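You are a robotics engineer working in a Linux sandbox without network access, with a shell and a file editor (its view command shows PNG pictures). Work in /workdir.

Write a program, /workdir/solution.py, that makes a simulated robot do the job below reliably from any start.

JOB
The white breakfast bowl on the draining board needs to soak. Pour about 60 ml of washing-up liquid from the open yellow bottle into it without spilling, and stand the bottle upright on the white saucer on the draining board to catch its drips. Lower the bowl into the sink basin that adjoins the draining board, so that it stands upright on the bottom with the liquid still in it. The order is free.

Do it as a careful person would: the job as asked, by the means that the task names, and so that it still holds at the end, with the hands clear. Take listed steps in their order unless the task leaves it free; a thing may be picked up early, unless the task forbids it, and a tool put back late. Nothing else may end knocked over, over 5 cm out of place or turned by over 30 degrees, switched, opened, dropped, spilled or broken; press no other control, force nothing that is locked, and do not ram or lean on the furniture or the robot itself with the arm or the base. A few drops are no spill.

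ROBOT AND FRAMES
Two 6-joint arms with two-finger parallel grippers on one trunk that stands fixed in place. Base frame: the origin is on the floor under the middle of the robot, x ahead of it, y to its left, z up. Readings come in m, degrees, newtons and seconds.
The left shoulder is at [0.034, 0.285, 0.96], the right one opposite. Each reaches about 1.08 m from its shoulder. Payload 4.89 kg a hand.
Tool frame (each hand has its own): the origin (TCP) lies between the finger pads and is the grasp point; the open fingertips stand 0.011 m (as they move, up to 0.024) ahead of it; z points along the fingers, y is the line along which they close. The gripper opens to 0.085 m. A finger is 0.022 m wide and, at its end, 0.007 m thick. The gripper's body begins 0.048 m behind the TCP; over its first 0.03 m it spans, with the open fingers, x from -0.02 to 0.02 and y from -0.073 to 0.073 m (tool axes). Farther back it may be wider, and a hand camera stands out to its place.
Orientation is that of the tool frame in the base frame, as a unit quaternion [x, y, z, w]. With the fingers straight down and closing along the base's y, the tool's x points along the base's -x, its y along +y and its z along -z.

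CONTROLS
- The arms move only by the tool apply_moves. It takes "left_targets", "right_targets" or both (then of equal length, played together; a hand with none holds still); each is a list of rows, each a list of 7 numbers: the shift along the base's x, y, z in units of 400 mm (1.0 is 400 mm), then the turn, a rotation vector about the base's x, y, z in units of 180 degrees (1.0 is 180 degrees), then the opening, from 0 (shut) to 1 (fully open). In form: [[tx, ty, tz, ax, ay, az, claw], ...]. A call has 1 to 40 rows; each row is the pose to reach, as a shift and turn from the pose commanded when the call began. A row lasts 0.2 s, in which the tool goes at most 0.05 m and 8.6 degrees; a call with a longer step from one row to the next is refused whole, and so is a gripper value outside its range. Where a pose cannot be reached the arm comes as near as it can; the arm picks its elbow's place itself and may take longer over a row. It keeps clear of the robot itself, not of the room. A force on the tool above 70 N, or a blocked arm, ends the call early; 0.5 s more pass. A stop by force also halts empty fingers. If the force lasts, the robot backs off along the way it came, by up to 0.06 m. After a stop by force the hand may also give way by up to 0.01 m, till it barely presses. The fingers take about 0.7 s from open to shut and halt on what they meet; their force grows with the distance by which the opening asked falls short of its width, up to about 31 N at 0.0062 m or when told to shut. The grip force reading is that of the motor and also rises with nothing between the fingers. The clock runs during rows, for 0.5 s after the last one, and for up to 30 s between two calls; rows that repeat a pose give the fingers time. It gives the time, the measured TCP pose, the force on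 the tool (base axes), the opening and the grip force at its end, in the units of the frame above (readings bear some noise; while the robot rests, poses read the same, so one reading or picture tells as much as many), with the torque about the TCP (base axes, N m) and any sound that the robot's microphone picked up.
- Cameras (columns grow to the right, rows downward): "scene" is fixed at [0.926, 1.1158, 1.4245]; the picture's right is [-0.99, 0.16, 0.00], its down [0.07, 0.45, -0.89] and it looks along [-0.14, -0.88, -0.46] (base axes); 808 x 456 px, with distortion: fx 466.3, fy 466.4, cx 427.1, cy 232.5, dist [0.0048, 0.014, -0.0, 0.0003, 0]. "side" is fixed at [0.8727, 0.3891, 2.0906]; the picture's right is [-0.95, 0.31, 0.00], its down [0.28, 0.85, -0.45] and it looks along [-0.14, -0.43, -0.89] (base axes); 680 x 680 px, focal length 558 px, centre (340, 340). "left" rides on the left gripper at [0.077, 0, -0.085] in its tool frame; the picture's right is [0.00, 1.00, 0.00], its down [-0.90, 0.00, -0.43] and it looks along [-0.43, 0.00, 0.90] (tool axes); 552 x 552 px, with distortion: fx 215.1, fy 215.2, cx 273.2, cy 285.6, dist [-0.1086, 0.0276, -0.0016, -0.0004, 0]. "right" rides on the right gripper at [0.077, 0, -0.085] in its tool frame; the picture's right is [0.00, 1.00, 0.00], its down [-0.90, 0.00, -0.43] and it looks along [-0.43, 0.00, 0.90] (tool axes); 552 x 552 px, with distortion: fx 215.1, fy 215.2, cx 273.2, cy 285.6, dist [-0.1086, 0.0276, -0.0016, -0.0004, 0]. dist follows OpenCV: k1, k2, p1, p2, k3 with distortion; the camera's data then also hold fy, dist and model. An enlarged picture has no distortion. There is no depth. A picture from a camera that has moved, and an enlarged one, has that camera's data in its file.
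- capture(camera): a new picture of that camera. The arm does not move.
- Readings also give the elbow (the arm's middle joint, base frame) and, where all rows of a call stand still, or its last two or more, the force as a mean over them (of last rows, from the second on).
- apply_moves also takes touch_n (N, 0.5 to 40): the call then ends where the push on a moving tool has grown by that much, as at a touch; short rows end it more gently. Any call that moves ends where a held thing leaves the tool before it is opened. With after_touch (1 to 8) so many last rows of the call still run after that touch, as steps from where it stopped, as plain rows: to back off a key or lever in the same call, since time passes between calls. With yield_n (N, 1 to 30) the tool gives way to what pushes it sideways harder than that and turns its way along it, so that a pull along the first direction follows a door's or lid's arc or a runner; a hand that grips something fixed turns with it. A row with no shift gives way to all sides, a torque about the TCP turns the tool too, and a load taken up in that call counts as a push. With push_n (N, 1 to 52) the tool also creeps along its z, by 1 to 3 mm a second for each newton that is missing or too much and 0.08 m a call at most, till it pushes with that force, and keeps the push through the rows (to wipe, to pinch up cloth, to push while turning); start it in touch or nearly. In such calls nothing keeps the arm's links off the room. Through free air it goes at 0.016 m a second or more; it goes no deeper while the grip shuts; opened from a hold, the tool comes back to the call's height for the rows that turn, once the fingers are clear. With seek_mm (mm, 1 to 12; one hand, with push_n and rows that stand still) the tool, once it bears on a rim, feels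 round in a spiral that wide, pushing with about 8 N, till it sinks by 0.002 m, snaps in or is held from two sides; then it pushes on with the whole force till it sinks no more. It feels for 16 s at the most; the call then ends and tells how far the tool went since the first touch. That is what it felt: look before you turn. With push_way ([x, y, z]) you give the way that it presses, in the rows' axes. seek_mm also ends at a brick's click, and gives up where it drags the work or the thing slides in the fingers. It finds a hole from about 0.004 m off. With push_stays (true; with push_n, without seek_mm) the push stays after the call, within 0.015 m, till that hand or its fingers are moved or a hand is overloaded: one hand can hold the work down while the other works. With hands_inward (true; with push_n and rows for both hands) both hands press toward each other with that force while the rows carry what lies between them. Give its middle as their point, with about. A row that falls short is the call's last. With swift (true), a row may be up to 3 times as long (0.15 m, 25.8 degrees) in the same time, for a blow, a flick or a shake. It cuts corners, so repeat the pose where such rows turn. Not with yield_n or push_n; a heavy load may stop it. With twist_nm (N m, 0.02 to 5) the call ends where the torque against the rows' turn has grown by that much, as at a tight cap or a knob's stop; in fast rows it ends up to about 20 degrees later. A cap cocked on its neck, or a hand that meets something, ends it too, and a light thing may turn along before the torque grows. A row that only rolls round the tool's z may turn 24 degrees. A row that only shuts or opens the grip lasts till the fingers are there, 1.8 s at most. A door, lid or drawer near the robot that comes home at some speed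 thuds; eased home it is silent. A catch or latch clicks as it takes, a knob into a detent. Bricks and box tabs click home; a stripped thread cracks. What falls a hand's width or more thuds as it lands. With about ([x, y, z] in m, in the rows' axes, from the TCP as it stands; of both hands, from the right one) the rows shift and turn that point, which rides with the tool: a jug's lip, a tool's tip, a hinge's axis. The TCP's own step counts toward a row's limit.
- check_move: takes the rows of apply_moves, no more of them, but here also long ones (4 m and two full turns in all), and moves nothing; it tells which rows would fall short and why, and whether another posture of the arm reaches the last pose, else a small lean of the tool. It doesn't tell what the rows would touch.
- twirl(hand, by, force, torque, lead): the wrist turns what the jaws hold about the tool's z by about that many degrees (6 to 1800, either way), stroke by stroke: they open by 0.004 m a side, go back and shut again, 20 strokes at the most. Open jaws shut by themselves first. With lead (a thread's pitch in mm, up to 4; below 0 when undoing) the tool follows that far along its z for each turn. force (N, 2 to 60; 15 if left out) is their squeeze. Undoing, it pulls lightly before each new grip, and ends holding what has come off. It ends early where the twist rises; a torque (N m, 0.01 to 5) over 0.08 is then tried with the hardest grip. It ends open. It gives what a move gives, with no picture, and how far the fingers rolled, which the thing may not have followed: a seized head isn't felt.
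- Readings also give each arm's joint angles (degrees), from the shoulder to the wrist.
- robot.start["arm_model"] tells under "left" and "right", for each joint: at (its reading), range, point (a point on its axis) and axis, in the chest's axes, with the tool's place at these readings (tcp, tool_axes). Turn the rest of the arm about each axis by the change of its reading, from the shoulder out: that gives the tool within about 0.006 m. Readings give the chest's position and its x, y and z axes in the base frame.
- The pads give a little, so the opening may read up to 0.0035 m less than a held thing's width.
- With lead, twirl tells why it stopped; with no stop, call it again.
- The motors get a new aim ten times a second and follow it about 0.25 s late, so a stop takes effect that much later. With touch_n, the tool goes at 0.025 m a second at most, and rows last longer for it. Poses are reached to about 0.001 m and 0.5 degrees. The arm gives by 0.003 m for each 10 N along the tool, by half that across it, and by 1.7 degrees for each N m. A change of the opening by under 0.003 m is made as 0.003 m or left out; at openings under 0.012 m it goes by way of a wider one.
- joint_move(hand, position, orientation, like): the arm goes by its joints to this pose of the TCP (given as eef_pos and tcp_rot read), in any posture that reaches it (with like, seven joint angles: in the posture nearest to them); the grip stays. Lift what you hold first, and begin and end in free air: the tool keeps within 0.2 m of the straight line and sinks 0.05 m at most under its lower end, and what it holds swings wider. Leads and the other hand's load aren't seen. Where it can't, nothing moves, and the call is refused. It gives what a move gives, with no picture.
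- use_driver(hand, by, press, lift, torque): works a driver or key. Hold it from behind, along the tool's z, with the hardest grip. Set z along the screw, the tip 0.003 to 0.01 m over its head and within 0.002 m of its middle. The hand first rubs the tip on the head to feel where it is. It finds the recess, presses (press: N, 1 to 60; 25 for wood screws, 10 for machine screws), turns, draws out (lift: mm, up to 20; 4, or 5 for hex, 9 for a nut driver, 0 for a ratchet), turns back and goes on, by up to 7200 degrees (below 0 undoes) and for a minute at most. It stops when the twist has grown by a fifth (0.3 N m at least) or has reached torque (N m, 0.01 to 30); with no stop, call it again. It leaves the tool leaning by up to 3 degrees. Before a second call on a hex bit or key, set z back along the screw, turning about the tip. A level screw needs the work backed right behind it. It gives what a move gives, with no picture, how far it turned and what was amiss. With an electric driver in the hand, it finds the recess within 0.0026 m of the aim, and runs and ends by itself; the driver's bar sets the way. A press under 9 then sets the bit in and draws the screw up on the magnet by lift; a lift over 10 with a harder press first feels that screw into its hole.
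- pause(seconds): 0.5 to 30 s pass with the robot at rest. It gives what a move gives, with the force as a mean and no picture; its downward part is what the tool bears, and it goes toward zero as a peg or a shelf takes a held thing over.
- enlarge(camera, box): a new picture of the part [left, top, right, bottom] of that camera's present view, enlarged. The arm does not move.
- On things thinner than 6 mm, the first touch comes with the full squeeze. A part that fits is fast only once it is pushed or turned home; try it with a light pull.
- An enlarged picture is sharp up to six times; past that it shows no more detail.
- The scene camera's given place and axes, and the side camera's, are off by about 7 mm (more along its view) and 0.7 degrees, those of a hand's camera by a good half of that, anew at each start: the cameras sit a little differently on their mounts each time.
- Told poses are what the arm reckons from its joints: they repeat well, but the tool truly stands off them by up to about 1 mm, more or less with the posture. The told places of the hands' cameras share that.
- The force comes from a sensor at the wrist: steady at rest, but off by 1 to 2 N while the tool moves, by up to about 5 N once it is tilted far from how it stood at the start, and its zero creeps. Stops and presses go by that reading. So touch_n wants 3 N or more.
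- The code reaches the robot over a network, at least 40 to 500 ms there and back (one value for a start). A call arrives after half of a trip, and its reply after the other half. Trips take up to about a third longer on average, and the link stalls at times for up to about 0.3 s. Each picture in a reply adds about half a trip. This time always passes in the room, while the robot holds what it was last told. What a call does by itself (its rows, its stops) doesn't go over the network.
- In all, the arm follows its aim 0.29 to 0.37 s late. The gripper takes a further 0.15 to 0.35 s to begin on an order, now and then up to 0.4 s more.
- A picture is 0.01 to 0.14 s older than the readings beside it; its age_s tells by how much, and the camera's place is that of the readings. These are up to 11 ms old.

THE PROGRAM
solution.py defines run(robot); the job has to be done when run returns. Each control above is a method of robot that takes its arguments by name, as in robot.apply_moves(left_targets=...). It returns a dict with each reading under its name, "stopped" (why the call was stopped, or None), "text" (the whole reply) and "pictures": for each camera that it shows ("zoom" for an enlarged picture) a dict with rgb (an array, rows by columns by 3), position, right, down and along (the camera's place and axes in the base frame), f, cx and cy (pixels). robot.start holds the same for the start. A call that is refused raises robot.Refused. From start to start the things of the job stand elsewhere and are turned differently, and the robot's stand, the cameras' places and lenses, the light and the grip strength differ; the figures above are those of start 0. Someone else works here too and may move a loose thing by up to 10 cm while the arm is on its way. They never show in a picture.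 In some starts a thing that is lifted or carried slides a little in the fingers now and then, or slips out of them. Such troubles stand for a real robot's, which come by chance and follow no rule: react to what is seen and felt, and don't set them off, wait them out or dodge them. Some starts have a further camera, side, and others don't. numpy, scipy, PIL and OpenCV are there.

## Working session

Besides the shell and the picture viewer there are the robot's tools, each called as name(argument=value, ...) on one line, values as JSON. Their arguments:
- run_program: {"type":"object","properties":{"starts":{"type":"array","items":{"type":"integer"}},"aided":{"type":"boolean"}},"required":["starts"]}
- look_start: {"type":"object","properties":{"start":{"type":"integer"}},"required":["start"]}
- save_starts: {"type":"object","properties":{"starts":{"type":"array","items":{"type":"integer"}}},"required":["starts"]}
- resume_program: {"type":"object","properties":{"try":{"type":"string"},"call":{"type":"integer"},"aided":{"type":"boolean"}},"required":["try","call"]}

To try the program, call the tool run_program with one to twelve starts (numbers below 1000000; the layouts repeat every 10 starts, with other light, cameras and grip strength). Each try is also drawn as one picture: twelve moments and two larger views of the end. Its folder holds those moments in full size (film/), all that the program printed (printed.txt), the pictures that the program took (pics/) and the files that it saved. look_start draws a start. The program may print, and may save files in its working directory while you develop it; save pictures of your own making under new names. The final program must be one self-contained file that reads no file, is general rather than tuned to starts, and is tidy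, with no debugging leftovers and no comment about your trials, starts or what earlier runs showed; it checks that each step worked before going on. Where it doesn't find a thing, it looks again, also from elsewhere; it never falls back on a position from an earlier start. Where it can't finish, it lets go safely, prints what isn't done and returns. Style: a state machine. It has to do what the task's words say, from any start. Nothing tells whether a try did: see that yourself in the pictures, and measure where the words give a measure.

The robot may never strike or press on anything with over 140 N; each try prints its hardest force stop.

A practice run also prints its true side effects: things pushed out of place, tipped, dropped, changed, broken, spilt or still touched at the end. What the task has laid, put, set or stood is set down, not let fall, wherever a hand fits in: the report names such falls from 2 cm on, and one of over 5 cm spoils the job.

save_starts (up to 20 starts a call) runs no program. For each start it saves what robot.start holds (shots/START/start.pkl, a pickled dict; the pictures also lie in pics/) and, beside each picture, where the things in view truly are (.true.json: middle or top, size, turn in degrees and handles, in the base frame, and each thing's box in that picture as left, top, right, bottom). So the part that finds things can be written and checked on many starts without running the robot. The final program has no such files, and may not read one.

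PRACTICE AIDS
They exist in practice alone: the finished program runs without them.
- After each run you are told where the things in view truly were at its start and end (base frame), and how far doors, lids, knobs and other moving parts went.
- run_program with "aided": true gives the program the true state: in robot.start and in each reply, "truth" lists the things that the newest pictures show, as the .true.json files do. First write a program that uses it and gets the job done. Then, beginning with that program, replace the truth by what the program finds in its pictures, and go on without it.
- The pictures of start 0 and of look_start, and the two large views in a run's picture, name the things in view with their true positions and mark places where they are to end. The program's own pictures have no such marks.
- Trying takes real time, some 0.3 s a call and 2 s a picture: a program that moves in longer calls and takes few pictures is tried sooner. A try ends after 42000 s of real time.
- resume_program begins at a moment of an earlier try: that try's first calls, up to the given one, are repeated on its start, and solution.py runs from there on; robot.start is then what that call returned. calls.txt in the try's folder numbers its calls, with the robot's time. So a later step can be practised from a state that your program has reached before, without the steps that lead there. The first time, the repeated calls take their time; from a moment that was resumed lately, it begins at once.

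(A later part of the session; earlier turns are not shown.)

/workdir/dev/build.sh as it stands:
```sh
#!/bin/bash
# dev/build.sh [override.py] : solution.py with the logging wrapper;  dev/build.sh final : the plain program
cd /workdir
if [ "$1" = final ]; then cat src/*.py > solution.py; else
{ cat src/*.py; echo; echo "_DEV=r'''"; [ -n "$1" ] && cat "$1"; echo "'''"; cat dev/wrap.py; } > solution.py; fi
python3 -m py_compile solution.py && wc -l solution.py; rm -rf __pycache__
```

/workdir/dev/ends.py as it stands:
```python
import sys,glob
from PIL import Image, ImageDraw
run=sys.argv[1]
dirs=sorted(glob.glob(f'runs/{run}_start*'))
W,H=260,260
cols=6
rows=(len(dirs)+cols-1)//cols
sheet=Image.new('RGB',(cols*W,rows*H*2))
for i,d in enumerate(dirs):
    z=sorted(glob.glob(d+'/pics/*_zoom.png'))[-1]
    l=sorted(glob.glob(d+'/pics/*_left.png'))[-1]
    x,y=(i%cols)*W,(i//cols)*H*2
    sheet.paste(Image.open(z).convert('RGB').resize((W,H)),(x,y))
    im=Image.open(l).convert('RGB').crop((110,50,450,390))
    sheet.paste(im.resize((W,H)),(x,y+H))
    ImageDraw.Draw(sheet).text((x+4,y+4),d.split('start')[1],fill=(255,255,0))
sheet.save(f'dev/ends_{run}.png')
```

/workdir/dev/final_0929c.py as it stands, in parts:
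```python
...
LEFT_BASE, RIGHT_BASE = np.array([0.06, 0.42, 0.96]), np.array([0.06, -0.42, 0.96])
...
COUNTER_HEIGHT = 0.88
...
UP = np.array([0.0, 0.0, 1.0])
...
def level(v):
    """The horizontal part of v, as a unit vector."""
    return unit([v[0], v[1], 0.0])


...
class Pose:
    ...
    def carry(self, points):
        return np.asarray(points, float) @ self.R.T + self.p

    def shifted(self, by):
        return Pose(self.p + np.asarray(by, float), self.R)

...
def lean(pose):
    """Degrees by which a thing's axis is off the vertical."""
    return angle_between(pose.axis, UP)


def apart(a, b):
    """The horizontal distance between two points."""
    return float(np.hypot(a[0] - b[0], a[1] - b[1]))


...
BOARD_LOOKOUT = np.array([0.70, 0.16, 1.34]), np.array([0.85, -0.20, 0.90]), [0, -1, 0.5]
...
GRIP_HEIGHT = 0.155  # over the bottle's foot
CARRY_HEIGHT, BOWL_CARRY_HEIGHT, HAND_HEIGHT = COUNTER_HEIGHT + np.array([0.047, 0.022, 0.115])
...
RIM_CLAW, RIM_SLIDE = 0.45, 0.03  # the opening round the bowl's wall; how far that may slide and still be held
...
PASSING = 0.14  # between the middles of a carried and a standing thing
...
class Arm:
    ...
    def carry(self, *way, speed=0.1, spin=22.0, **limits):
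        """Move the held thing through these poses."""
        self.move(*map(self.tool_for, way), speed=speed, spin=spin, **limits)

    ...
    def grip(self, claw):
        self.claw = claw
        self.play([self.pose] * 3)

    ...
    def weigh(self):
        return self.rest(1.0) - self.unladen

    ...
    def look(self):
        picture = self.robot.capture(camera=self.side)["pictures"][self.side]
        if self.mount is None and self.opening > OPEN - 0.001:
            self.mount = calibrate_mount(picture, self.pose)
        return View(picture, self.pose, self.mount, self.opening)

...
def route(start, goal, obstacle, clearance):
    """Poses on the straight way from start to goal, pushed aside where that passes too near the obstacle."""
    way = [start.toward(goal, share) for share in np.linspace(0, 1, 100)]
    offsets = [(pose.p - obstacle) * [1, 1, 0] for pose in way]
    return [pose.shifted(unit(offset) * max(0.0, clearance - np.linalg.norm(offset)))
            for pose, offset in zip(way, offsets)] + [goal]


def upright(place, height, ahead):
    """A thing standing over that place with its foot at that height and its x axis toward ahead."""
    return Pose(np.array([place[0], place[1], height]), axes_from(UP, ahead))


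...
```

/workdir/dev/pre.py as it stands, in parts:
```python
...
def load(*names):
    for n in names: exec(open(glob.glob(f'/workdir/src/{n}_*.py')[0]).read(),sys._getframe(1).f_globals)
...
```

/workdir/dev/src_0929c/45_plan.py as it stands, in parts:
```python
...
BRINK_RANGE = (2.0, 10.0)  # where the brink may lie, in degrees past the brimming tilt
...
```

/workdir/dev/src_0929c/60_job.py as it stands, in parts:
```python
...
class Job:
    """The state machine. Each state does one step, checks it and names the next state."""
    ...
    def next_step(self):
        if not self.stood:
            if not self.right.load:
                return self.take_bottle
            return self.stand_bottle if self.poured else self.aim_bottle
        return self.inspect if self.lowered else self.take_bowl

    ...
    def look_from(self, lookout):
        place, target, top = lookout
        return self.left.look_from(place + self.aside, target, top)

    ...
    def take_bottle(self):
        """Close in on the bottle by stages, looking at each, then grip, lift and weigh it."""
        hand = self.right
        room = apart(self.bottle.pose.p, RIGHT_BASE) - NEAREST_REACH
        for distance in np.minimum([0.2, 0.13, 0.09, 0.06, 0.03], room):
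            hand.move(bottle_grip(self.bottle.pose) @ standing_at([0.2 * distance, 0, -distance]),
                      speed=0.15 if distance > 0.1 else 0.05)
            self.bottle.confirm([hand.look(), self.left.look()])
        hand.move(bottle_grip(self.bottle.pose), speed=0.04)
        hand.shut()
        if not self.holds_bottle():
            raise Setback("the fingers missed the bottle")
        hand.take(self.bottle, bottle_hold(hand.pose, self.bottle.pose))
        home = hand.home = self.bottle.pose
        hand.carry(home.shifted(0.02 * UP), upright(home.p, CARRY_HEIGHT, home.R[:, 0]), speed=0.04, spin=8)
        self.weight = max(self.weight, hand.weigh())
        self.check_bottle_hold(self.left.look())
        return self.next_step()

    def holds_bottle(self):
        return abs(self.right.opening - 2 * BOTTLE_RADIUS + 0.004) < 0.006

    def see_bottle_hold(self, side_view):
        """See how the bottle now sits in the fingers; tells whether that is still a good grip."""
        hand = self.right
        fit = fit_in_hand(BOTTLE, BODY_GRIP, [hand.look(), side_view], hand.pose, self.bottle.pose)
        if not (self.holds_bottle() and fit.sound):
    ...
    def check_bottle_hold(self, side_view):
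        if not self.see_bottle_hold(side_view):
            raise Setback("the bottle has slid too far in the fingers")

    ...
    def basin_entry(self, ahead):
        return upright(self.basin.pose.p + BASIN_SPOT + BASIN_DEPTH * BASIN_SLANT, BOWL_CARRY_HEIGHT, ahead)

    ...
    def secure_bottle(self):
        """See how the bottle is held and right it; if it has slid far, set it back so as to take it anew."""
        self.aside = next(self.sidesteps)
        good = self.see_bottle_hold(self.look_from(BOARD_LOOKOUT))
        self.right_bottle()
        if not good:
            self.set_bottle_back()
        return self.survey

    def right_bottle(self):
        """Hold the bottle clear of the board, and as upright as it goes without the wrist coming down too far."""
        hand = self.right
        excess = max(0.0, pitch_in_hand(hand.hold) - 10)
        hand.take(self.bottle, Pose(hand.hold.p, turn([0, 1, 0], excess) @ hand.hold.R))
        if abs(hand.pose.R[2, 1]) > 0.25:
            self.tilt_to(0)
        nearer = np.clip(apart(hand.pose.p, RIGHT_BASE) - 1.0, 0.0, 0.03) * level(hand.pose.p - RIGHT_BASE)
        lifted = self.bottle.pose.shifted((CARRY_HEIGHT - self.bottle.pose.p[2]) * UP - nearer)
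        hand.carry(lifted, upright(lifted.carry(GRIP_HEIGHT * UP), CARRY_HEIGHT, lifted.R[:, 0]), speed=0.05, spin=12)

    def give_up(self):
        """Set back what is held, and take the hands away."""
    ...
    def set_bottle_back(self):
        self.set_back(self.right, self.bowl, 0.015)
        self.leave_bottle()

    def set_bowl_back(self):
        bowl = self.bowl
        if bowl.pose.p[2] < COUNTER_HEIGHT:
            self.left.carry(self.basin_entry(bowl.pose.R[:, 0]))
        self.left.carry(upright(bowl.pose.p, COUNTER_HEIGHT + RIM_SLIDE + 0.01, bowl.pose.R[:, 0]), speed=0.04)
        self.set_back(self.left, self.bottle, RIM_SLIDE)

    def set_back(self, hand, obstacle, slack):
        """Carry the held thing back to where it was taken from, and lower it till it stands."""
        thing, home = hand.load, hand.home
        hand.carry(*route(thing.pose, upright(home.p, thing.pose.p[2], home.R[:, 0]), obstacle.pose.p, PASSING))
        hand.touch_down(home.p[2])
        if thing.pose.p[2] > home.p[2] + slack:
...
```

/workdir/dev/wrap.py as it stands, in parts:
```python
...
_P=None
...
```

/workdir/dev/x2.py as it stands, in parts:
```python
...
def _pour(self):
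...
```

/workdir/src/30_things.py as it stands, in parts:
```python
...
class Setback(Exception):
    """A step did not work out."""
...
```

```bash
cd /workdir && python dev/ends.py 025; d=runs/025_start744554; sed -n 24,150p $d/calls.txt | awk '{printf "%s:%s:%s ", $1,$2,substr($4,1,3)} END{print ""}' | fold -w 220; ls $d/pics | grep png | sed -n 18,90p | tr '\n' ' '; ls $d/film | tr '\n' ' '
```

```text
24:35.0:app 25:36.2:pau 26:38.1:app 27:41.3:app 28:42.9:pau 29:43.1:cap 30:43.3:cap 31:45.4:app 32:45.5:cap 33:45.7:cap 34:48.7:app 35:50.0:app 36:54.0:app 37:55.8:app 38:59.4:app 39:61.3:app 40:66.1:app 41:66.2:cap 42:7
0.1:app 43:70.3:cap 44:70.5:cap 45:74.0:app 46:74.1:cap 47:74.3:cap 48:76.2:app 49:76.4:cap 50:76.6:cap 51:78.7:app 52:78.9:cap 53:79.1:cap 54:81.2:app 55:81.3:cap 56:81.5:cap 57:83.6:app 58:83.8:cap 59:84.0:cap 60:86.2:
app 61:87.3:pau 62:89.7:app 63:92.8:app 64:94.4:pau 65:94.5:cap 66:94.8:cap 67:96.9:app 68:97.0:cap 69:97.2:cap 70:99.7:app 71:101.1:app 72:102.6:app 73:103.7:app 74:105.5:app 75:105.7:cap 76:105.8:cap 77:108.6:app 78:10
8.7:cap 79:108.9:cap 80:111.4:app 81:112.8:app 82:115.4:app 83:116.2:app 84:119.2:app 85:122.8:app 86:125.0:app 87:128.2:app 88:128.3:cap 89:132.2:app 90:132.3:cap 91:132.5:cap 92:136.7:app 93:136.9:cap 94:137.1:cap 95:1
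39.0:app 96:139.2:cap 97:139.4:cap 98:141.7:app 99:141.8:cap 100:142.0:cap 101:143.9:app 102:144.2:cap 103:144.4:cap 104:146.5:app 105:146.6:cap 106:146.8:cap 107:148.9:app 108:150.0:pau 109:151.8:app 110:154.8:app 111:1
56.5:pau 112:156.6:cap 113:157.1:cap 114:159.1:app 115:159.2:cap 116:159.4:cap 117:161.7:app 118:164.4:app 119:168.0:app 120:169.8:app 121:174.6:app 122:174.7:cap 123:178.5:app 124:178.7:cap 125:178.8:cap 126:182.1:app 1
27:182.2:cap 128:182.4:cap 129:184.3:app 130:184.4:cap 131:184.6:cap 132:186.9:app 133:187.1:cap 134:187.3:cap 135:189.2:app 136:189.3:cap 137:189.5:cap 138:191.6:app 139:191.7:cap 140:192.0:cap 141:194.1:app 142:195.2:p
au 143:197.2:app 144:199.6:app 145:201.2:pau 146:201.3:cap 147:201.6:cap 148:202.0:cap 149:207.0:app 150:207.2:cap 
035_left.png 036_right.png 038_left.png 039_right.png 051_left.png 053_left.png 054_right.png 057_right.png 058_left.png 060_right.png 061_left.png 063_right.png 064_left.png 067_right.png 068_left.png 070_right.png 071_left.png 079_left.png 080_right.png 082_left.png 083_right.png 091_left.png 092_right.png 094_left.png 095_right.png 107_left.png 109_left.png 110_right.png 113_right.png 114_left.png 116_right.png 117_left.png 119_right.png 120_left.png 123_right.png 124_left.png 126_right.png 127_left.png 134_left.png 135_right.png 137_left.png 138_right.png 146_left.png 148_left.png 149_right.png 151_right.png 152_left.png 155_right.png 156_left.png 158_right.png 159_left.png 161_right.png 162_left.png 164_right.png 165_left.png 172_left.png 173_right.png 174_left.png 177_left.png 178_right.png 181_left.png 183_left.png 184_right.png 185_zoom.png 189_left.png 190_right.png 191_zoom.png 195_left.png 196_right.png 197_zoom.png 200_left.png 201_right.png 202_zoom.png 00_0s.png 01_28s.png 02_49s.png 03_74s.png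 04_93s.png 05_119s.png 06_144s.png 07_184s.png 08_218s.png 09_271s.png 10_320s.png 11_385s.png 
```

View /workdir/dev/ends_025.png

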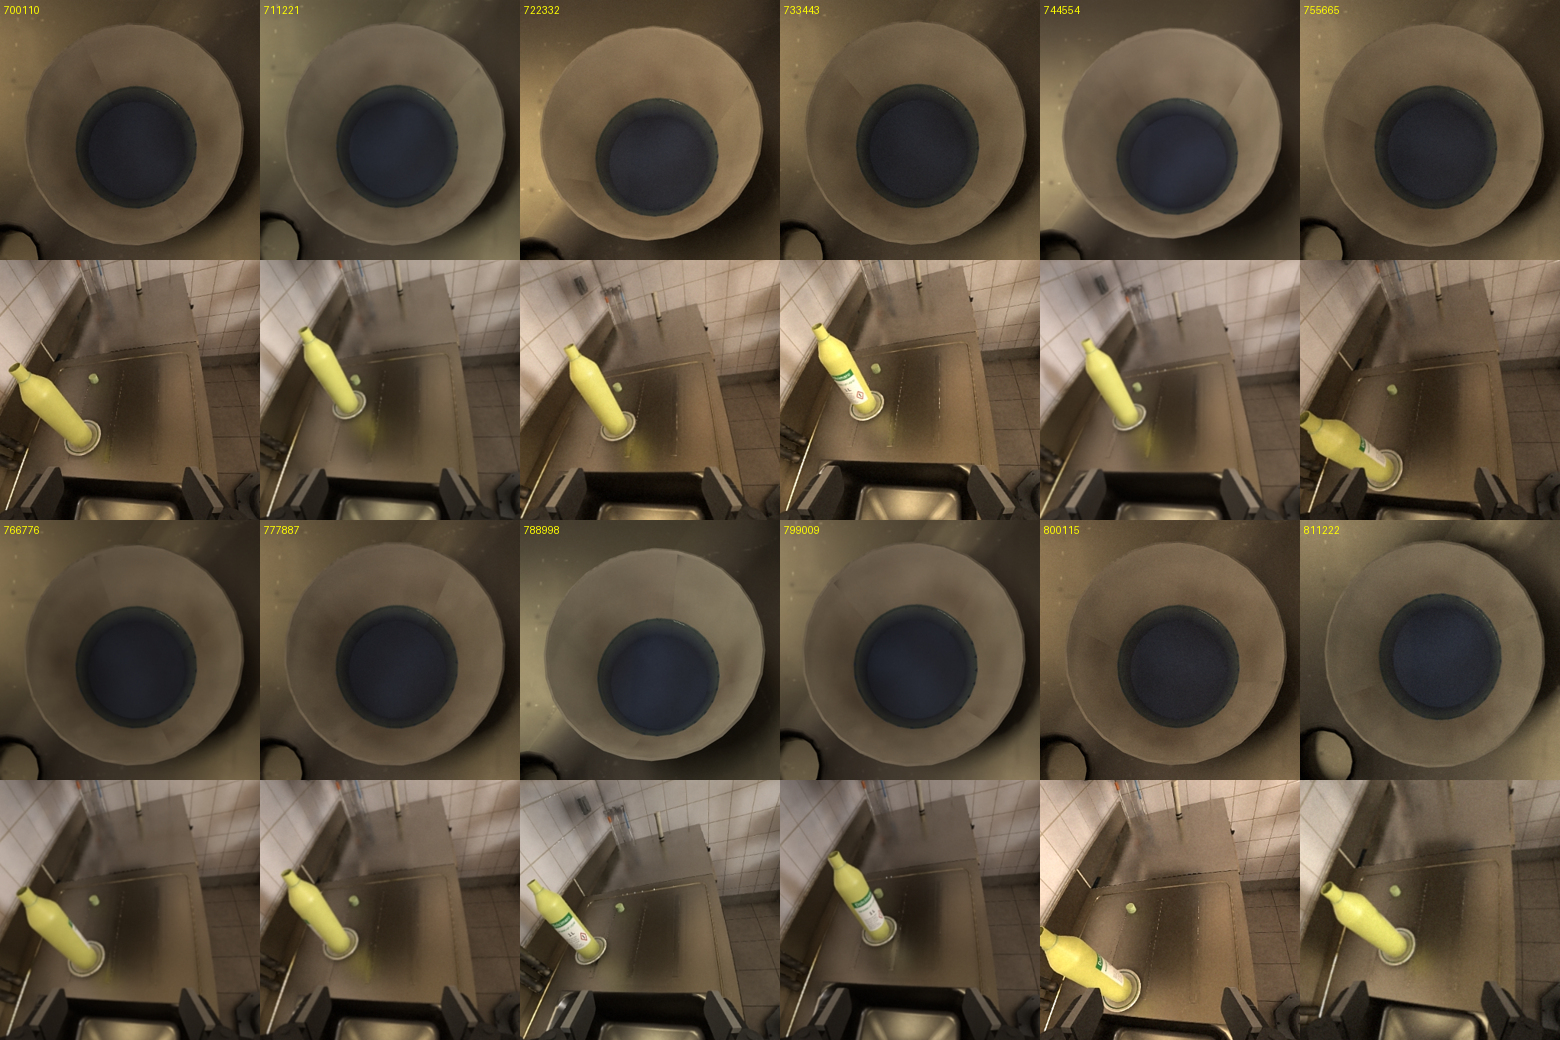

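```bash
cd /workdir && cat > dev/sheet.py <<'E'
import sys
from PIL import Image, ImageDraw
d=sys.argv[1]; names=sys.argv[3:]; W=390; cols=4
rows=(len(names)+cols-1)//cols
s=Image.new('RGB',(cols*W,rows*W))
for i,n in enumerate(names):
    im=Image.open(f'{d}/pics/{n}.png').convert('RGB')
    if 'left' in n: im=im.crop((150,20,450,320))
    s.paste(im.resize((W,W)),((i%cols)*W,(i//cols)*W))
    ImageDraw.Draw(s).text(((i%cols)*W+4,(i//cols)*W+4),n,fill=(255,0,0))
s.save(sys.argv[2])
E
python dev/sheet.py runs/025_start744554 dev/rec_744554.png 035_left 036_right 079_left 080_right 091_left 092_right 094_left 095_right 109_left 134_left 135_right 148_left
```

```text
(no output)
```

View /workdir/dev/rec_744554.png

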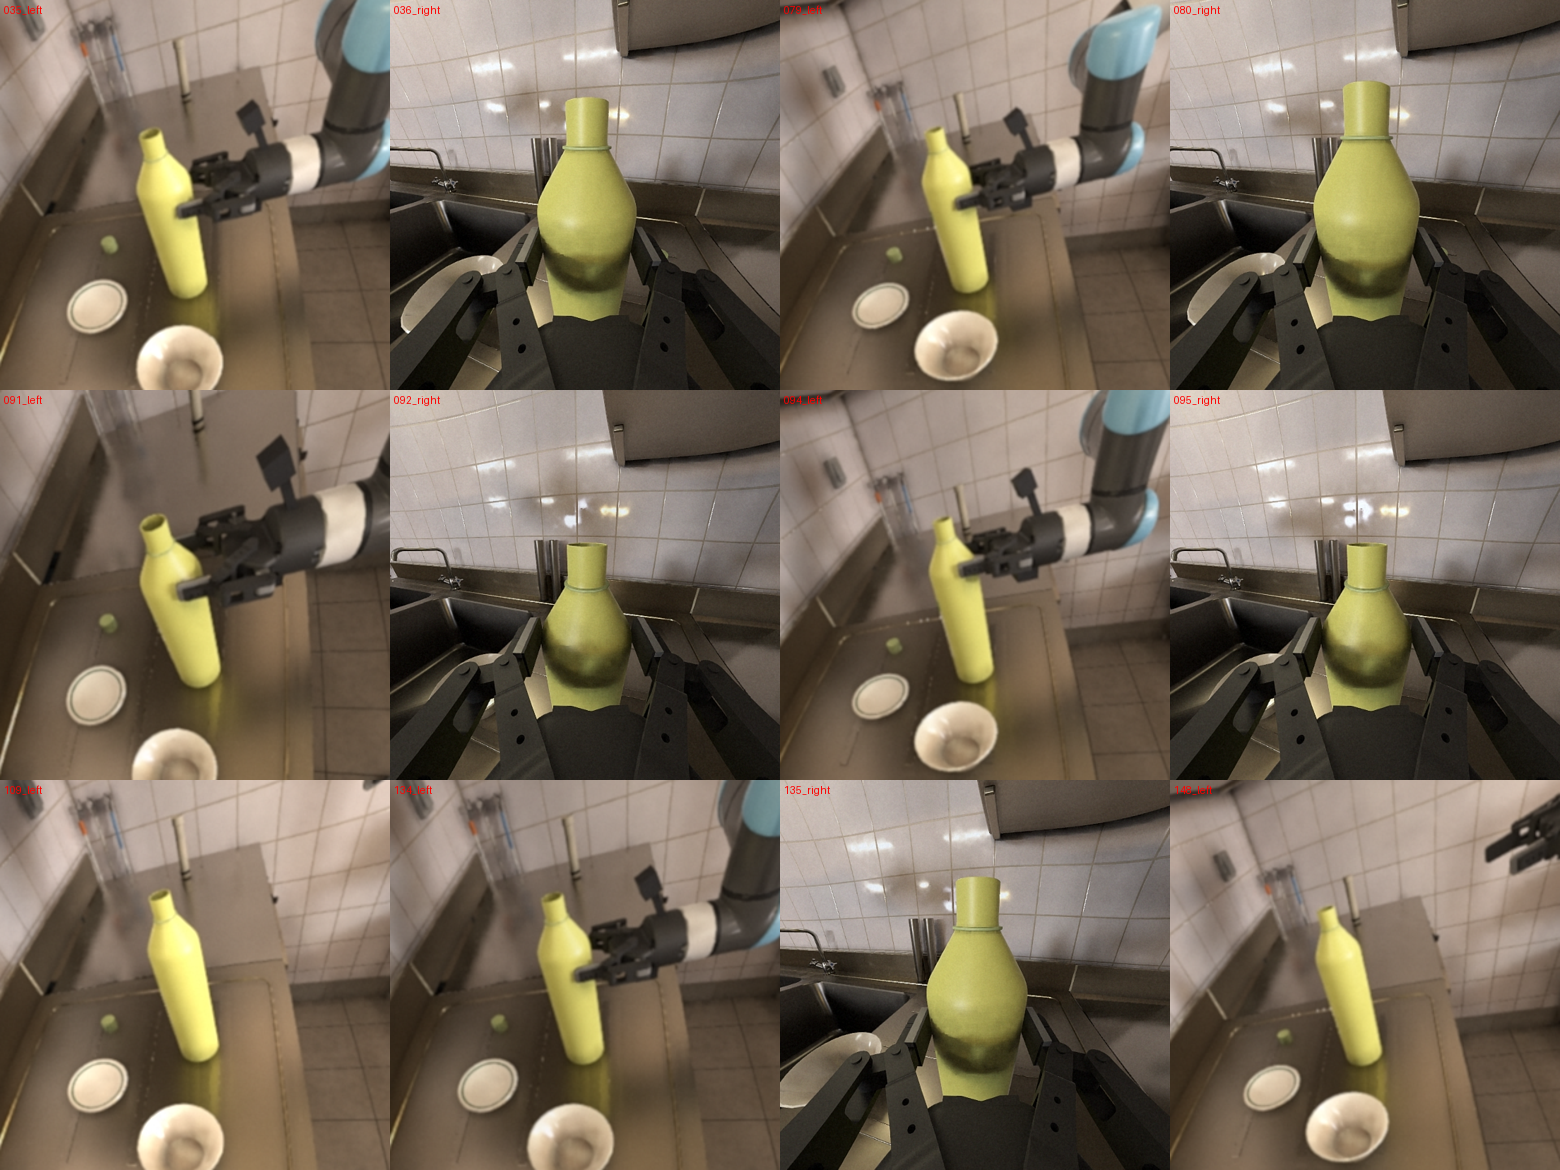

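```bash
cd /workdir && python - <<'E'
def sub(f,a,b):
    s=open(f).read(); assert s.count(a)==1,(f,a,s.count(a)); open(f,'w').write(s.replace(a,b))
J='src/60_job.py'
sub(J,'''        home = hand.home = self.bottle.pose
        hand.carry(home.shifted(0.02 * UP), upright(home.p, CARRY_HEIGHT, home.R[:, 0]), speed=0.04, spin=8)
        self.weight = max(self.weight, hand.weigh())
        self.check_bottle_hold(self.left.look())
        return self.next_step()
''','''        hand.home = self.bottle.pose
        self.lift_bottle()
        self.weight = max(self.weight, hand.weigh())
        self.check_bottle_hold(self.left.look())
        return self.next_step()

    def lift_bottle(self):
        """Raise the bottle along its own axis, clear of the board, and turn it upright about the grip."""
        hand, pose = self.right, self.bottle.pose
        nearer = np.clip(apart(hand.pose.p, RIGHT_BASE) - 1.0, 0.0, 0.03) * level(hand.pose.p - RIGHT_BASE)
        lifted = pose.shifted((CARRY_HEIGHT - pose.p[2]) * pose.axis - nearer)
        hand.carry(lifted, upright(lifted.carry(GRIP_HEIGHT * UP), CARRY_HEIGHT, pose.R[:, 0]), speed=0.04, spin=10)
''')
sub(J,'''        good = self.see_bottle_hold(self.look_from(BOARD_LOOKOUT))
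        self.right_bottle()
        if not good:
            self.set_bottle_back()
''','''        if self.see_bottle_hold(self.look_from(BOARD_LOOKOUT)):
            self.right_bottle()
        else:
            self.set_bottle_back()
''')
sub(J,'''        nearer = np.clip(apart(hand.pose.p, RIGHT_BASE) - 1.0, 0.0, 0.03) * level(hand.pose.p - RIGHT_BASE)
        lifted = self.bottle.pose.shifted((CARRY_HEIGHT - self.bottle.pose.p[2]) * UP - nearer)
        hand.carry(lifted, upright(lifted.carry(GRIP_HEIGHT * UP), CARRY_HEIGHT, lifted.R[:, 0]), speed=0.05, spin=12)

    def give_up''','''        self.lift_bottle()

    def raise_bowl(self):
        """Hold the bowl out of the basin, and high enough to clear the board even if it has slid."""
        bowl = self.bowl
        if bowl.pose.p[2] < COUNTER_HEIGHT:
            self.left.carry(self.basin_entry(bowl.pose.R[:, 0]))
        self.left.carry(upright(bowl.pose.p, COUNTER_HEIGHT + RIM_SLIDE + 0.01, bowl.pose.R[:, 0]), speed=0.04)

    def give_up''')
sub(J,'''            self.right_bottle()
            self.set_bottle_back()
        if self.left.load''','''            self.set_bottle_back()
        if self.left.load''')
sub(J,'''        self.set_back(self.right, self.bowl, 0.015)
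''','''        self.set_back(self.right, self.right_bottle, self.bowl, 0.015)
''')
sub(J,'''        bowl = self.bowl
        if bowl.pose.p[2] < COUNTER_HEIGHT:
            self.left.carry(self.basin_entry(bowl.pose.R[:, 0]))
        self.left.carry(upright(bowl.pose.p, COUNTER_HEIGHT + RIM_SLIDE + 0.01, bowl.pose.R[:, 0]), speed=0.04)
        self.set_back(self.left, self.bottle, RIM_SLIDE)

    def set_back(self, hand, obstacle, slack):
        """Carry the held thing back to where it was taken from, and lower it till it stands."""
        thing, home = hand.load, hand.home
        hand.carry(*route(thing.pose, upright(home.p, thing.pose.p[2], home.R[:, 0]), obstacle.pose.p, PASSING))
''','''        self.set_back(self.left, self.raise_bowl, self.bottle, RIM_SLIDE)

    def set_back(self, hand, lift, obstacle, slack):
        """Stand the held thing where it was taken from; it is lifted only if it is not upright over that place."""
        thing, home = hand.load, hand.home
        if apart(thing.pose.p, home.p) > 0.03 or lean(thing.pose) > 8:
            lift()
            hand.carry(*route(thing.pose, upright(home.p, thing.pose.p[2], home.R[:, 0]), obstacle.pose.p, PASSING))
''')
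E
dev/build.sh dev/dry.py; awk 'length>120' src/*.py; cat dev/dry2.py
```

```text
1220 solution.py
import os as _os
DIP_DEPTH=2.0; BRINK_RANGE=(-7.0,10.0); _pour=Job.pour; _once=[0]
def _var():
    return int(round(_P.truth['saucer']['centre'][0]*1000))
def _mode():
    x=_var()
    return {983:'A',942:'B',997:'C',989:'D',960:'B',1064:'A'}.get(x) or {983:'A',942:'B',997:'C',989:'D',960:'B',1064:'A'}.get(x-1) or 'A'
def _dry(self):
    print('mode',_mode())
    if _mode()=='D':
        globals()['BRINK_RANGE']=(-7.0,-6.0); return _pour(self)
    globals()['WANTED']=0
    return self.end_pouring
_dry.__name__='pour'
Job.pour=_dry
_cbh2=Job.check_bowl_hold
def _chk(self):
    _cbh2(self)
    if _once[0]: return
    if _mode()=='A' and _P.state=='take_bowl': _once[0]=1; raise Setback('test A')
    if _mode()=='B' and _P.state=='take_bowl':
        _once[0]=1; self.left.carry(self.bowl.pose.shifted([0,0.07,0])); raise Setback('test B')
    if _mode()=='C' and _P.state=='lower_bowl': _once[0]=1; globals()['MOST_SETBACKS']=0; raise Setback('test C')
Job.check_bowl_hold=_chk
```

run_program(starts=[744554,74063,788998,811222,107,21210,50,99,5,103], aided=true)

```text
start 744554: the program ran to its end; ended at 198 s after 119 calls; force stops 0; side effects: none; picture: runs/026_start744554/film.png
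truly, at the start (base frame, m): washing-up liquid bottle middle [0.784, -0.221, 1.029], turned 53.0 degrees; breakfast bowl middle [0.787, -0.012, 0.912], turned -143.0 degrees; saucer middle [0.989, -0.165, 0.889], turned 53.0 degrees; right sink bowl top [0.885, 0.365, 0.56], turned -90.0 degrees
truly, at the end (base frame, m): washing-up liquid bottle middle [0.98, -0.159, 1.038], turned 60.0 degrees; breakfast bowl middle [0.797, 0.297, 0.592], turned 104.0 degrees; saucer middle [0.989, -0.165, 0.889], turned 53.0 degrees; right sink bowl top [0.885, 0.365, 0.56], turned -90.0 degrees
real 535 t 198.0 amount 0.0

start 74063: the program ran to its end; ended at 228 s after 131 calls; force stops 0; side effects: none; picture: runs/026_start74063/film.png
truly, at the start (base frame, m): washing-up liquid bottle middle [0.911, -0.429, 1.031], turned 170.0 degrees; breakfast bowl middle [0.724, -0.108, 0.914], turned -58.0 degrees; saucer middle [0.997, -0.202, 0.89], turned 82.0 degrees; right sink bowl top [0.885, 0.315, 0.56], turned -90.0 degrees
truly, at the end (base frame, m): washing-up liquid bottle middle [0.992, -0.201, 1.038], turned 178.0 degrees; breakfast bowl middle [0.794, 0.243, 0.592], turned -158.0 degrees; saucer middle [0.997, -0.202, 0.89], turned 82.0 degrees; right sink bowl top [0.885, 0.315, 0.56], turned -90.0 degrees
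truly, parts that move: sink tap spout turns from -75 (shut) to 75 (open) degrees: -24 at the start, -24 to -24 on the way, -24 at the end
stand_bottle: stopped in row 11 (right hand): the force on the tool changed by as much as was asked; the comma
real 615 t 228.1 amount 0.0

start 788998: the program ran to its end; ended at 291 s after 153 calls; force stops 0; side effects: none; picture: runs/026_start788998/film.png
truly, at the start (base frame, m): washing-up liquid bottle middle [0.697, -0.326, 1.03], turned -161.0 degrees; breakfast bowl middle [0.761, -0.09, 0.914], turned 80.0 degrees; saucer middle [1.064, -0.105, 0.89], turned -50.0 degrees; right sink bowl top [0.885, 0.365, 0.56], turned -90.0 degrees
truly, at the end (base frame, m): washing-up liquid bottle middle [1.073, -0.105, 1.038], turned -148.0 degrees; breakfast bowl middle [0.798, 0.293, 0.592], turned -18.0 degrees; saucer middle [1.064, -0.105, 0.89], turned -50.0 degrees; right sink bowl top [0.885, 0.365, 0.56], turned -90.0 degrees
truly, parts that move: sink tap spout turns from -75 (shut) to 75 (open) degrees: -24 at the start, -24 to -24 on the way, -24 at the end
take_bottle: the bottle has slid too far in the fingers
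real 714 t 290.0 amount 0.0

start 811222: the program ran to its end; ended at 220 s after 119 calls; force stops 0; side effects: none; picture: runs/026_start811222/film.png
truly, at the start (base frame, m): washing-up liquid bottle middle [0.791, -0.27, 1.029], turned -5.0 degrees; breakfast bowl middle [0.726, -0.137, 0.914], turned 4.0 degrees; saucer middle [0.942, -0.116, 0.888], turned -172.0 degrees; right sink bowl top [0.885, 0.365, 0.56], turned -90.0 degrees
truly, at the end (base frame, m): washing-up liquid bottle middle [0.944, -0.113, 1.037], turned 4.0 degrees; breakfast bowl middle [0.798, 0.297, 0.592], turned -91.0 degrees; saucer middle [0.942, -0.116, 0.888], turned -172.0 degrees; right sink bowl top [0.885, 0.365, 0.56], turned -90.0 degrees
real 585 t 219.2 amount 0.0

start 107: the program ran to its end; ended at 268 s after 137 calls; force stops 0; side effects: none; picture: runs/026_start107/film.png
truly, at the start (base frame, m): washing-up liquid bottle middle [0.783, -0.403, 1.029], turned 96.0 degrees; breakfast bowl middle [0.774, -0.119, 0.913], turned -141.0 degrees; saucer middle [1.009, -0.137, 0.89], turned -34.0 degrees; right sink bowl top [0.885, 0.365, 0.56], turned -90.0 degrees
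truly, at the end (base frame, m): washing-up liquid bottle middle [1.003, -0.134, 1.039], turned 119.0 degrees; breakfast bowl middle [0.796, 0.301, 0.592], turned 157.0 degrees; saucer middle [1.009, -0.137, 0.89], turned -34.0 degrees; right sink bowl top [0.885, 0.365, 0.56], turned -90.0 degrees
take_bowl: the bowl is not where it was
real 676 t 267.2 amount 0.0

start 21210: the program ran to its end; ended at 228 s after 130 calls; force stops 0; side effects: none; picture: runs/026_start21210/film.png
truly, at the start (base frame, m): washing-up liquid bottle middle [0.928, -0.38, 1.03], turned 13.0 degrees; breakfast bowl middle [0.697, -0.044, 0.913], turned -72.0 degrees; saucer middle [0.983, -0.074, 0.888], turned -105.0 degrees; right sink bowl top [0.885, 0.365, 0.56], turned -90.0 degrees
truly, at the end (base frame, m): washing-up liquid bottle middle [0.984, -0.075, 1.037], turned 35.0 degrees; breakfast bowl middle [0.795, 0.297, 0.592], turned -175.0 degrees; saucer middle [0.983, -0.074, 0.888], turned -105.0 degrees; right sink bowl top [0.885, 0.365, 0.56], turned -90.0 degrees
truly, parts that move: sink tap spout turns from -75 (shut) to 75 (open) degrees: -24 at the start, -24 to -24 on the way, -24 at the end
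stand_bottle: stopped in row 19 (right hand): the force on the tool changed by as much as was asked; the comma
real 619 t 227.5 amount 0.0

start 50: the program ran to its end; ended at 295 s after 130 calls; force stops 0; side effects: none; picture: runs/026_start50/film.png
truly, at the start (base frame, m): washing-up liquid bottle middle [0.928, -0.38, 1.03], turned 13.0 degrees; breakfast bowl middle [0.697, -0.044, 0.913], turned -72.0 degrees; saucer middle [0.983, -0.074, 0.888], turned -105.0 degrees; right sink bowl top [0.885, 0.365, 0.56], turned -90.0 degrees
truly, at the end (base frame, m): washing-up liquid bottle middle [0.984, -0.07, 1.037], turned 36.0 degrees; breakfast bowl middle [0.794, 0.3, 0.592], turned -174.0 degrees; saucer middle [0.983, -0.074, 0.888], turned -105.0 degrees; right sink bowl top [0.885, 0.365, 0.56], turned -90.0 degrees
truly, parts that move: sink tap spout turns from -75 (shut) to 75 (open) degrees: -24 at the start, -24 to -24 on the way, -24 at the end
stand_bottle: stopped in row 18 (right hand): the force on the tool changed by as much as was asked; the comma
real 731 t 294.1 amount 0.0

start 99: the program ran to its end; ended at 301 s after 170 calls; force stops 0; side effects: none; picture: runs/026_start99/film.png
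truly, at the start (base frame, m): washing-up liquid bottle middle [0.76, -0.463, 1.031], turned -145.0 degrees; breakfast bowl middle [0.706, -0.264, 0.913], turned 115.0 degrees; saucer middle [0.954, -0.194, 0.888], turned 45.0 degrees; right sink bowl top [0.885, 0.315, 0.56], turned -90.0 degrees
truly, at the end (base frame, m): washing-up liquid bottle middle [0.954, -0.192, 1.037], turned -123.0 degrees; breakfast bowl middle [0.792, 0.246, 0.592], turned 26.0 degrees; saucer middle [0.954, -0.194, 0.888], turned 45.0 degrees; right sink bowl top [0.885, 0.315, 0.56], turned -90.0 degrees
truly, parts that move: sink tap spout turns from -75 (shut) to 75 (open) degrees: -24 at the start, -24 to -24 on the way, -24 at the end
take_bottle: the bottle has slid too far in the fingers
take_bowl: the bowl is not where it was
real 748 t 300.7 amount 0.0

start 5: the program ran to its end; ended at 212 s after 119 calls; force stops 0; side effects: none; picture: runs/026_start5/film.png
truly, at the start (base frame, m): washing-up liquid bottle middle [0.761, -0.262, 1.031], turned -53.0 degrees; breakfast bowl middle [0.683, -0.033, 0.912], turned -30.0 degrees; saucer middle [0.96, 0.036, 0.888], turned -125.0 degrees; right sink bowl top [0.885, 0.415, 0.56], turned -90.0 degrees
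truly, at the end (base frame, m): washing-up liquid bottle middle [0.96, 0.039, 1.037], turned -44.0 degrees; breakfast bowl middle [0.797, 0.345, 0.592], turned -130.0 degrees; saucer middle [0.96, 0.036, 0.888], turned -125.0 degrees; right sink bowl top [0.885, 0.415, 0.56], turned -90.0 degrees
real 562 t 211.8 amount 0.0

start 103: the program ran to its end; ended at 223 s after 119 calls; force stops 0; side effects: none; picture: runs/026_start103/film.png
truly, at the start (base frame, m): washing-up liquid bottle middle [0.911, -0.429, 1.031], turned 170.0 degrees; breakfast bowl middle [0.724, -0.108, 0.914], turned -58.0 degrees; saucer middle [0.997, -0.202, 0.89], turned 82.0 degrees; right sink bowl top [0.885, 0.315, 0.56], turned -90.0 degrees
truly, at the end (base frame, m): washing-up liquid bottle middle [0.992, -0.199, 1.038], turned 177.0 degrees; breakfast bowl middle [0.792, 0.243, 0.592], turned -157.0 degrees; saucer middle [0.997, -0.202, 0.89], turned 82.0 degrees; right sink bowl top [0.885, 0.315, 0.56], turned -90.0 degrees
truly, parts that move: sink tap spout turns from -75 (shut) to 75 (open) degrees: -24 at the start, -24 to -24 on the way, -24 at the end
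real 589 t 222.5 amount 0.0
```

```bash
cd /workdir && for s in 788998 99; do echo "--- $s"; awk '/== take_bottle/{n++} n>=1 && n<2' runs/026_start$s/dev.txt | grep -v confirm | cut -c1-190; done; python - <<'E'
import pickle,numpy as np
for s in (788998,99):
    L=pickle.load(open(f'runs/026_start{s}/log.pkl','rb'))
    print(s)
    for i,(st,n,kw,r,dt) in enumerate(L[:45],1):
        if i>=26 and n!='capture' and st in('take_bottle','secure_bottle'):
            print(' ',i,st,n,r['time_s'],r['right_eef_pos'],r['right_opening'],r['right_ft_force'],(r['stopped'] or '')[:30])
E
for d in runs/026_*; do grep -m1 "    hold" $d/dev.txt | cut -c1-170; done
```

```text
--- 788998
== take_bottle call 8 t 19.4 real 41 amount 0.0 
    hold err [1.4 0.2 1. ] tilt 0.3/1 sup 0.76 vis 1.00 hold [-0.1889 -0.      0.0033] [0.9995 0.     0.0326] open 0.0725
take_bottle: the bottle has slid too far in the fingers
== recover call 30 t 49.1 real 107 amount 0.0 
== secure_bottle call 30 t 49.1 real 107 amount 0.0 
    hold err [1.9 0.2 0.8] tilt 0.3/1 sup 0.74 vis 1.00 hold [-0.1892 -0.      0.004 ] [0.9995 0.     0.0313] open 0.0725
== survey call 36 t 61.4 real 136 amount 0.0 
    find bottle err [-2.5 -0.7  0.7] tilt 0.9/0 
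    find saucer err [-1.9  1.2  1.5] tilt 1.9/2 
    find bowl err [-0.9  1.7  1. ] tilt 2.9/3 
--- 99
== take_bottle call 8 t 18.0 real 39 amount 0.0 
    hold err [-1.5  0.1  1.7] tilt 0.4/0 sup 0.77 vis 1.00 hold [-0.1835  0.      0.0017] [ 0.999  -0.      0.0452] open 0.0741
take_bottle: the bottle has slid too far in the fingers
== recover call 30 t 43.0 real 98 amount 0.0 
== secure_bottle call 30 t 43.0 real 98 amount 0.0 
    hold err [-1.9  0.1  1. ] tilt 0.9/1 sup 0.75 vis 1.00 hold [-0.1851  0.      0.0011] [0.9986 0.     0.0532] open 0.0741
== survey call 36 t 53.5 real 124 amount 0.0 
    find bottle err [-0.6  2.2  1.4] tilt 4.2/3 
    find saucer err [ 1.3  1.2 -0.3] tilt 2.7/0 
    find bowl err [ 2.8  1.  -1.7] tilt 3.5/2 
788998
  26 take_bottle apply_moves 43.9 [0.6899, -0.3255, 1.0365] 0.0737 [-1.5, -2.5, -3.3] 
  27 take_bottle apply_moves 47.2 [0.6892, -0.3261, 1.0818] 0.0725 [0.2, -2.0, -9.4] 
  28 take_bottle pause 49.1 [0.6892, -0.3261, 1.0818] 0.0725 [0.2, -2.0, -9.4] 
  31 secure_bottle apply_moves 52.3 [0.689, -0.3264, 1.0819] 0.0725 [0.8, -2.1, -9.1] 
  34 secure_bottle apply_moves 55.7 [0.6898, -0.3264, 1.0702] 0.0725 [1.0, -2.5, -7.9] stopped in row 6 (right hand):
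  35 secure_bottle apply_moves 57.6 [0.6898, -0.3264, 1.0702] 0.0853 [0.6, -2.0, -3.5] 
  36 secure_bottle apply_moves 61.4 [0.5113, -0.353, 1.097] 0.0853 [1.0, -2.0, -3.4] 
  43 take_bottle apply_moves 77.1 [0.5003, -0.3549, 1.0689] 0.0853 [0.7, -1.5, -3.4] 
99
  26 take_bottle apply_moves 38.5 [0.7542, -0.4623, 1.0379] 0.0741 [-1.2, -2.3, -1.8] 
  27 take_bottle apply_moves 41.3 [0.7567, -0.4644, 1.0811] 0.0741 [-1.2, -2.7, -8.7] 
  28 take_bottle pause 43.0 [0.7567, -0.4644, 1.081] 0.0741 [-1.1, -2.4, -9.0] 
  31 secure_bottle apply_moves 45.5 [0.7566, -0.4644, 1.0812] 0.0733 [-1.3, -2.6, -8.6] 
  34 secure_bottle apply_moves 48.2 [0.7572, -0.4643, 1.0684] 0.0733 [-1.0, -2.5, -5.5] stopped in row 6 (right hand):
  35 secure_bottle apply_moves 50.0 [0.7564, -0.4646, 1.0686] 0.0851 [-1.1, -2.4, -1.5] 
  36 secure_bottle apply_moves 53.5 [0.5769, -0.4542, 1.0954] 0.0851 [-0.8, -2.8, -2.0] 
  43 take_bottle apply_moves 69.0 [0.5689, -0.455, 1.0823] 0.0851 [-1.1, -2.4, -1.4] 
    hold err [0.2 0.5 2.1] tilt 0.7/1 sup 0.71 vis 1.00 hold [-0.1544  0.      0.009 ] [ 0.9999 -0.      0.0128] open 0.0735
    hold err [-1.8 -0.2 -3.8] tilt 0.3/1 sup 0.75 vis 1.00 hold [-0.1596 -0.     -0.0005] [0.9994 0.     0.0355] open 0.0748
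    hold err [ 0.7  1.6 -0.2] tilt 0.3/1 sup 0.66 vis 1.00 hold [-0.1551 -0.      0.0044] [0.9995 0.     0.0311] open 0.0728
    hold err [-1.7 -0.2  1.4] tilt 0.4/2 sup 0.82 vis 1.00 hold [-0.1545  0.      0.0034] [ 0.9993 -0.      0.0377] open 0.0752
    hold err [-1.8  0.2 -0.4] tilt 0.2/1 sup 0.79 vis 1.00 hold [-0.155 -0.     0.002] [0.9994 0.     0.0353] open 0.0737
    hold err [ 1.  -0.3  0.9] tilt 1.0/1 sup 0.84 vis 1.00 hold [-0.1546 -0.      0.0059] [0.9998 0.     0.0191] open 0.0744
    hold err [-0.6 -0.3  1.2] tilt 0.4/1 sup 0.78 vis 1.00 hold [-0.1546  0.      0.0017] [ 0.9992 -0.      0.0401] open 0.0741
    hold err [1.4 0.2 1. ] tilt 0.3/1 sup 0.76 vis 1.00 hold [-0.1889 -0.      0.0033] [0.9995 0.     0.0326] open 0.0725
    hold err [-0.9 -0.2 -0.7] tilt 0.3/1 sup 0.74 vis 1.00 hold [-0.1551  0.      0.0022] [ 0.9992 -0.      0.039 ] open 0.0723
    hold err [-1.5  0.1  1.7] tilt 0.4/0 sup 0.77 vis 1.00 hold [-0.1835  0.      0.0017] [ 0.999  -0.      0.0452] open 0.0741
```

```bash
cd /workdir && cat > dev/dry3.py <<'E'
DIP_DEPTH=2.0; BRINK_RANGE=(-7.0,10.0); _pour=Job.pour; _once=[0]
def _mode():
    c=np.array(_P.truth['saucer']['centre'][:2])
    M={(0.983,-0.074):'A',(0.999,-0.219):'E',(0.942,-0.116):'B',(0.997,-0.202):'E',(0.989,-0.165):'D',(0.96,0.036):'E',(0.973,-0.075):'G',(1.009,-0.137):'C',(1.064,-0.105):'F',(0.954,-0.194):'E'}
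    return M[min(M,key=lambda k:np.linalg.norm(c-k))]
def _dry(self):
    print('mode: '+_mode())
    if _mode()=='D':
        globals()['BRINK_RANGE']=(-7.0,-6.0); return _pour(self)
    globals()['WANTED']=0
    return self.end_pouring
_dry.__name__='pour'
Job.pour=_dry
_cbh2=Job.check_bowl_hold
def _chk(self):
    _cbh2(self)
    if _once[0]: return
    if _mode()=='A' and _P.state=='take_bowl': _once[0]=1; raise Setback('test A')
    if _mode()=='B' and _P.state=='take_bowl':
        _once[0]=1; self.left.carry(self.bowl.pose.shifted([0,0.07,0])); raise Setback('test B')
    if _mode()=='C' and _P.state=='lower_bowl': _once[0]=1; globals()['MOST_SETBACKS']=0; raise Setback('test C')
Job.check_bowl_hold=_chk
_lb=Job.lift_bottle
def _lift(self):
    if _mode()=='E' and not _once[0]:
        _once[0]=1; self.right.grip(0.94); _lb(self); self.right.grip(0.0)
    else: _lb(self)
Job.lift_bottle=_lift
_sbh=Job.see_bottle_hold
def _see(self,*a):
    good=_sbh(self,*a)
    if (_mode()=='F' and _P.state=='stand_bottle' or _mode()=='G' and lean(self.bottle.pose)>30) and not _once[0]: _once[0]=1; return False
    if _mode() in 'FG' and _P.state=='secure_bottle' and _once[0]==1: _once[0]=2; return False
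    return good
Job.see_bottle_hold=_see
E
dev/build.sh dev/dry3.py
```

```text
1247 solution.py
```

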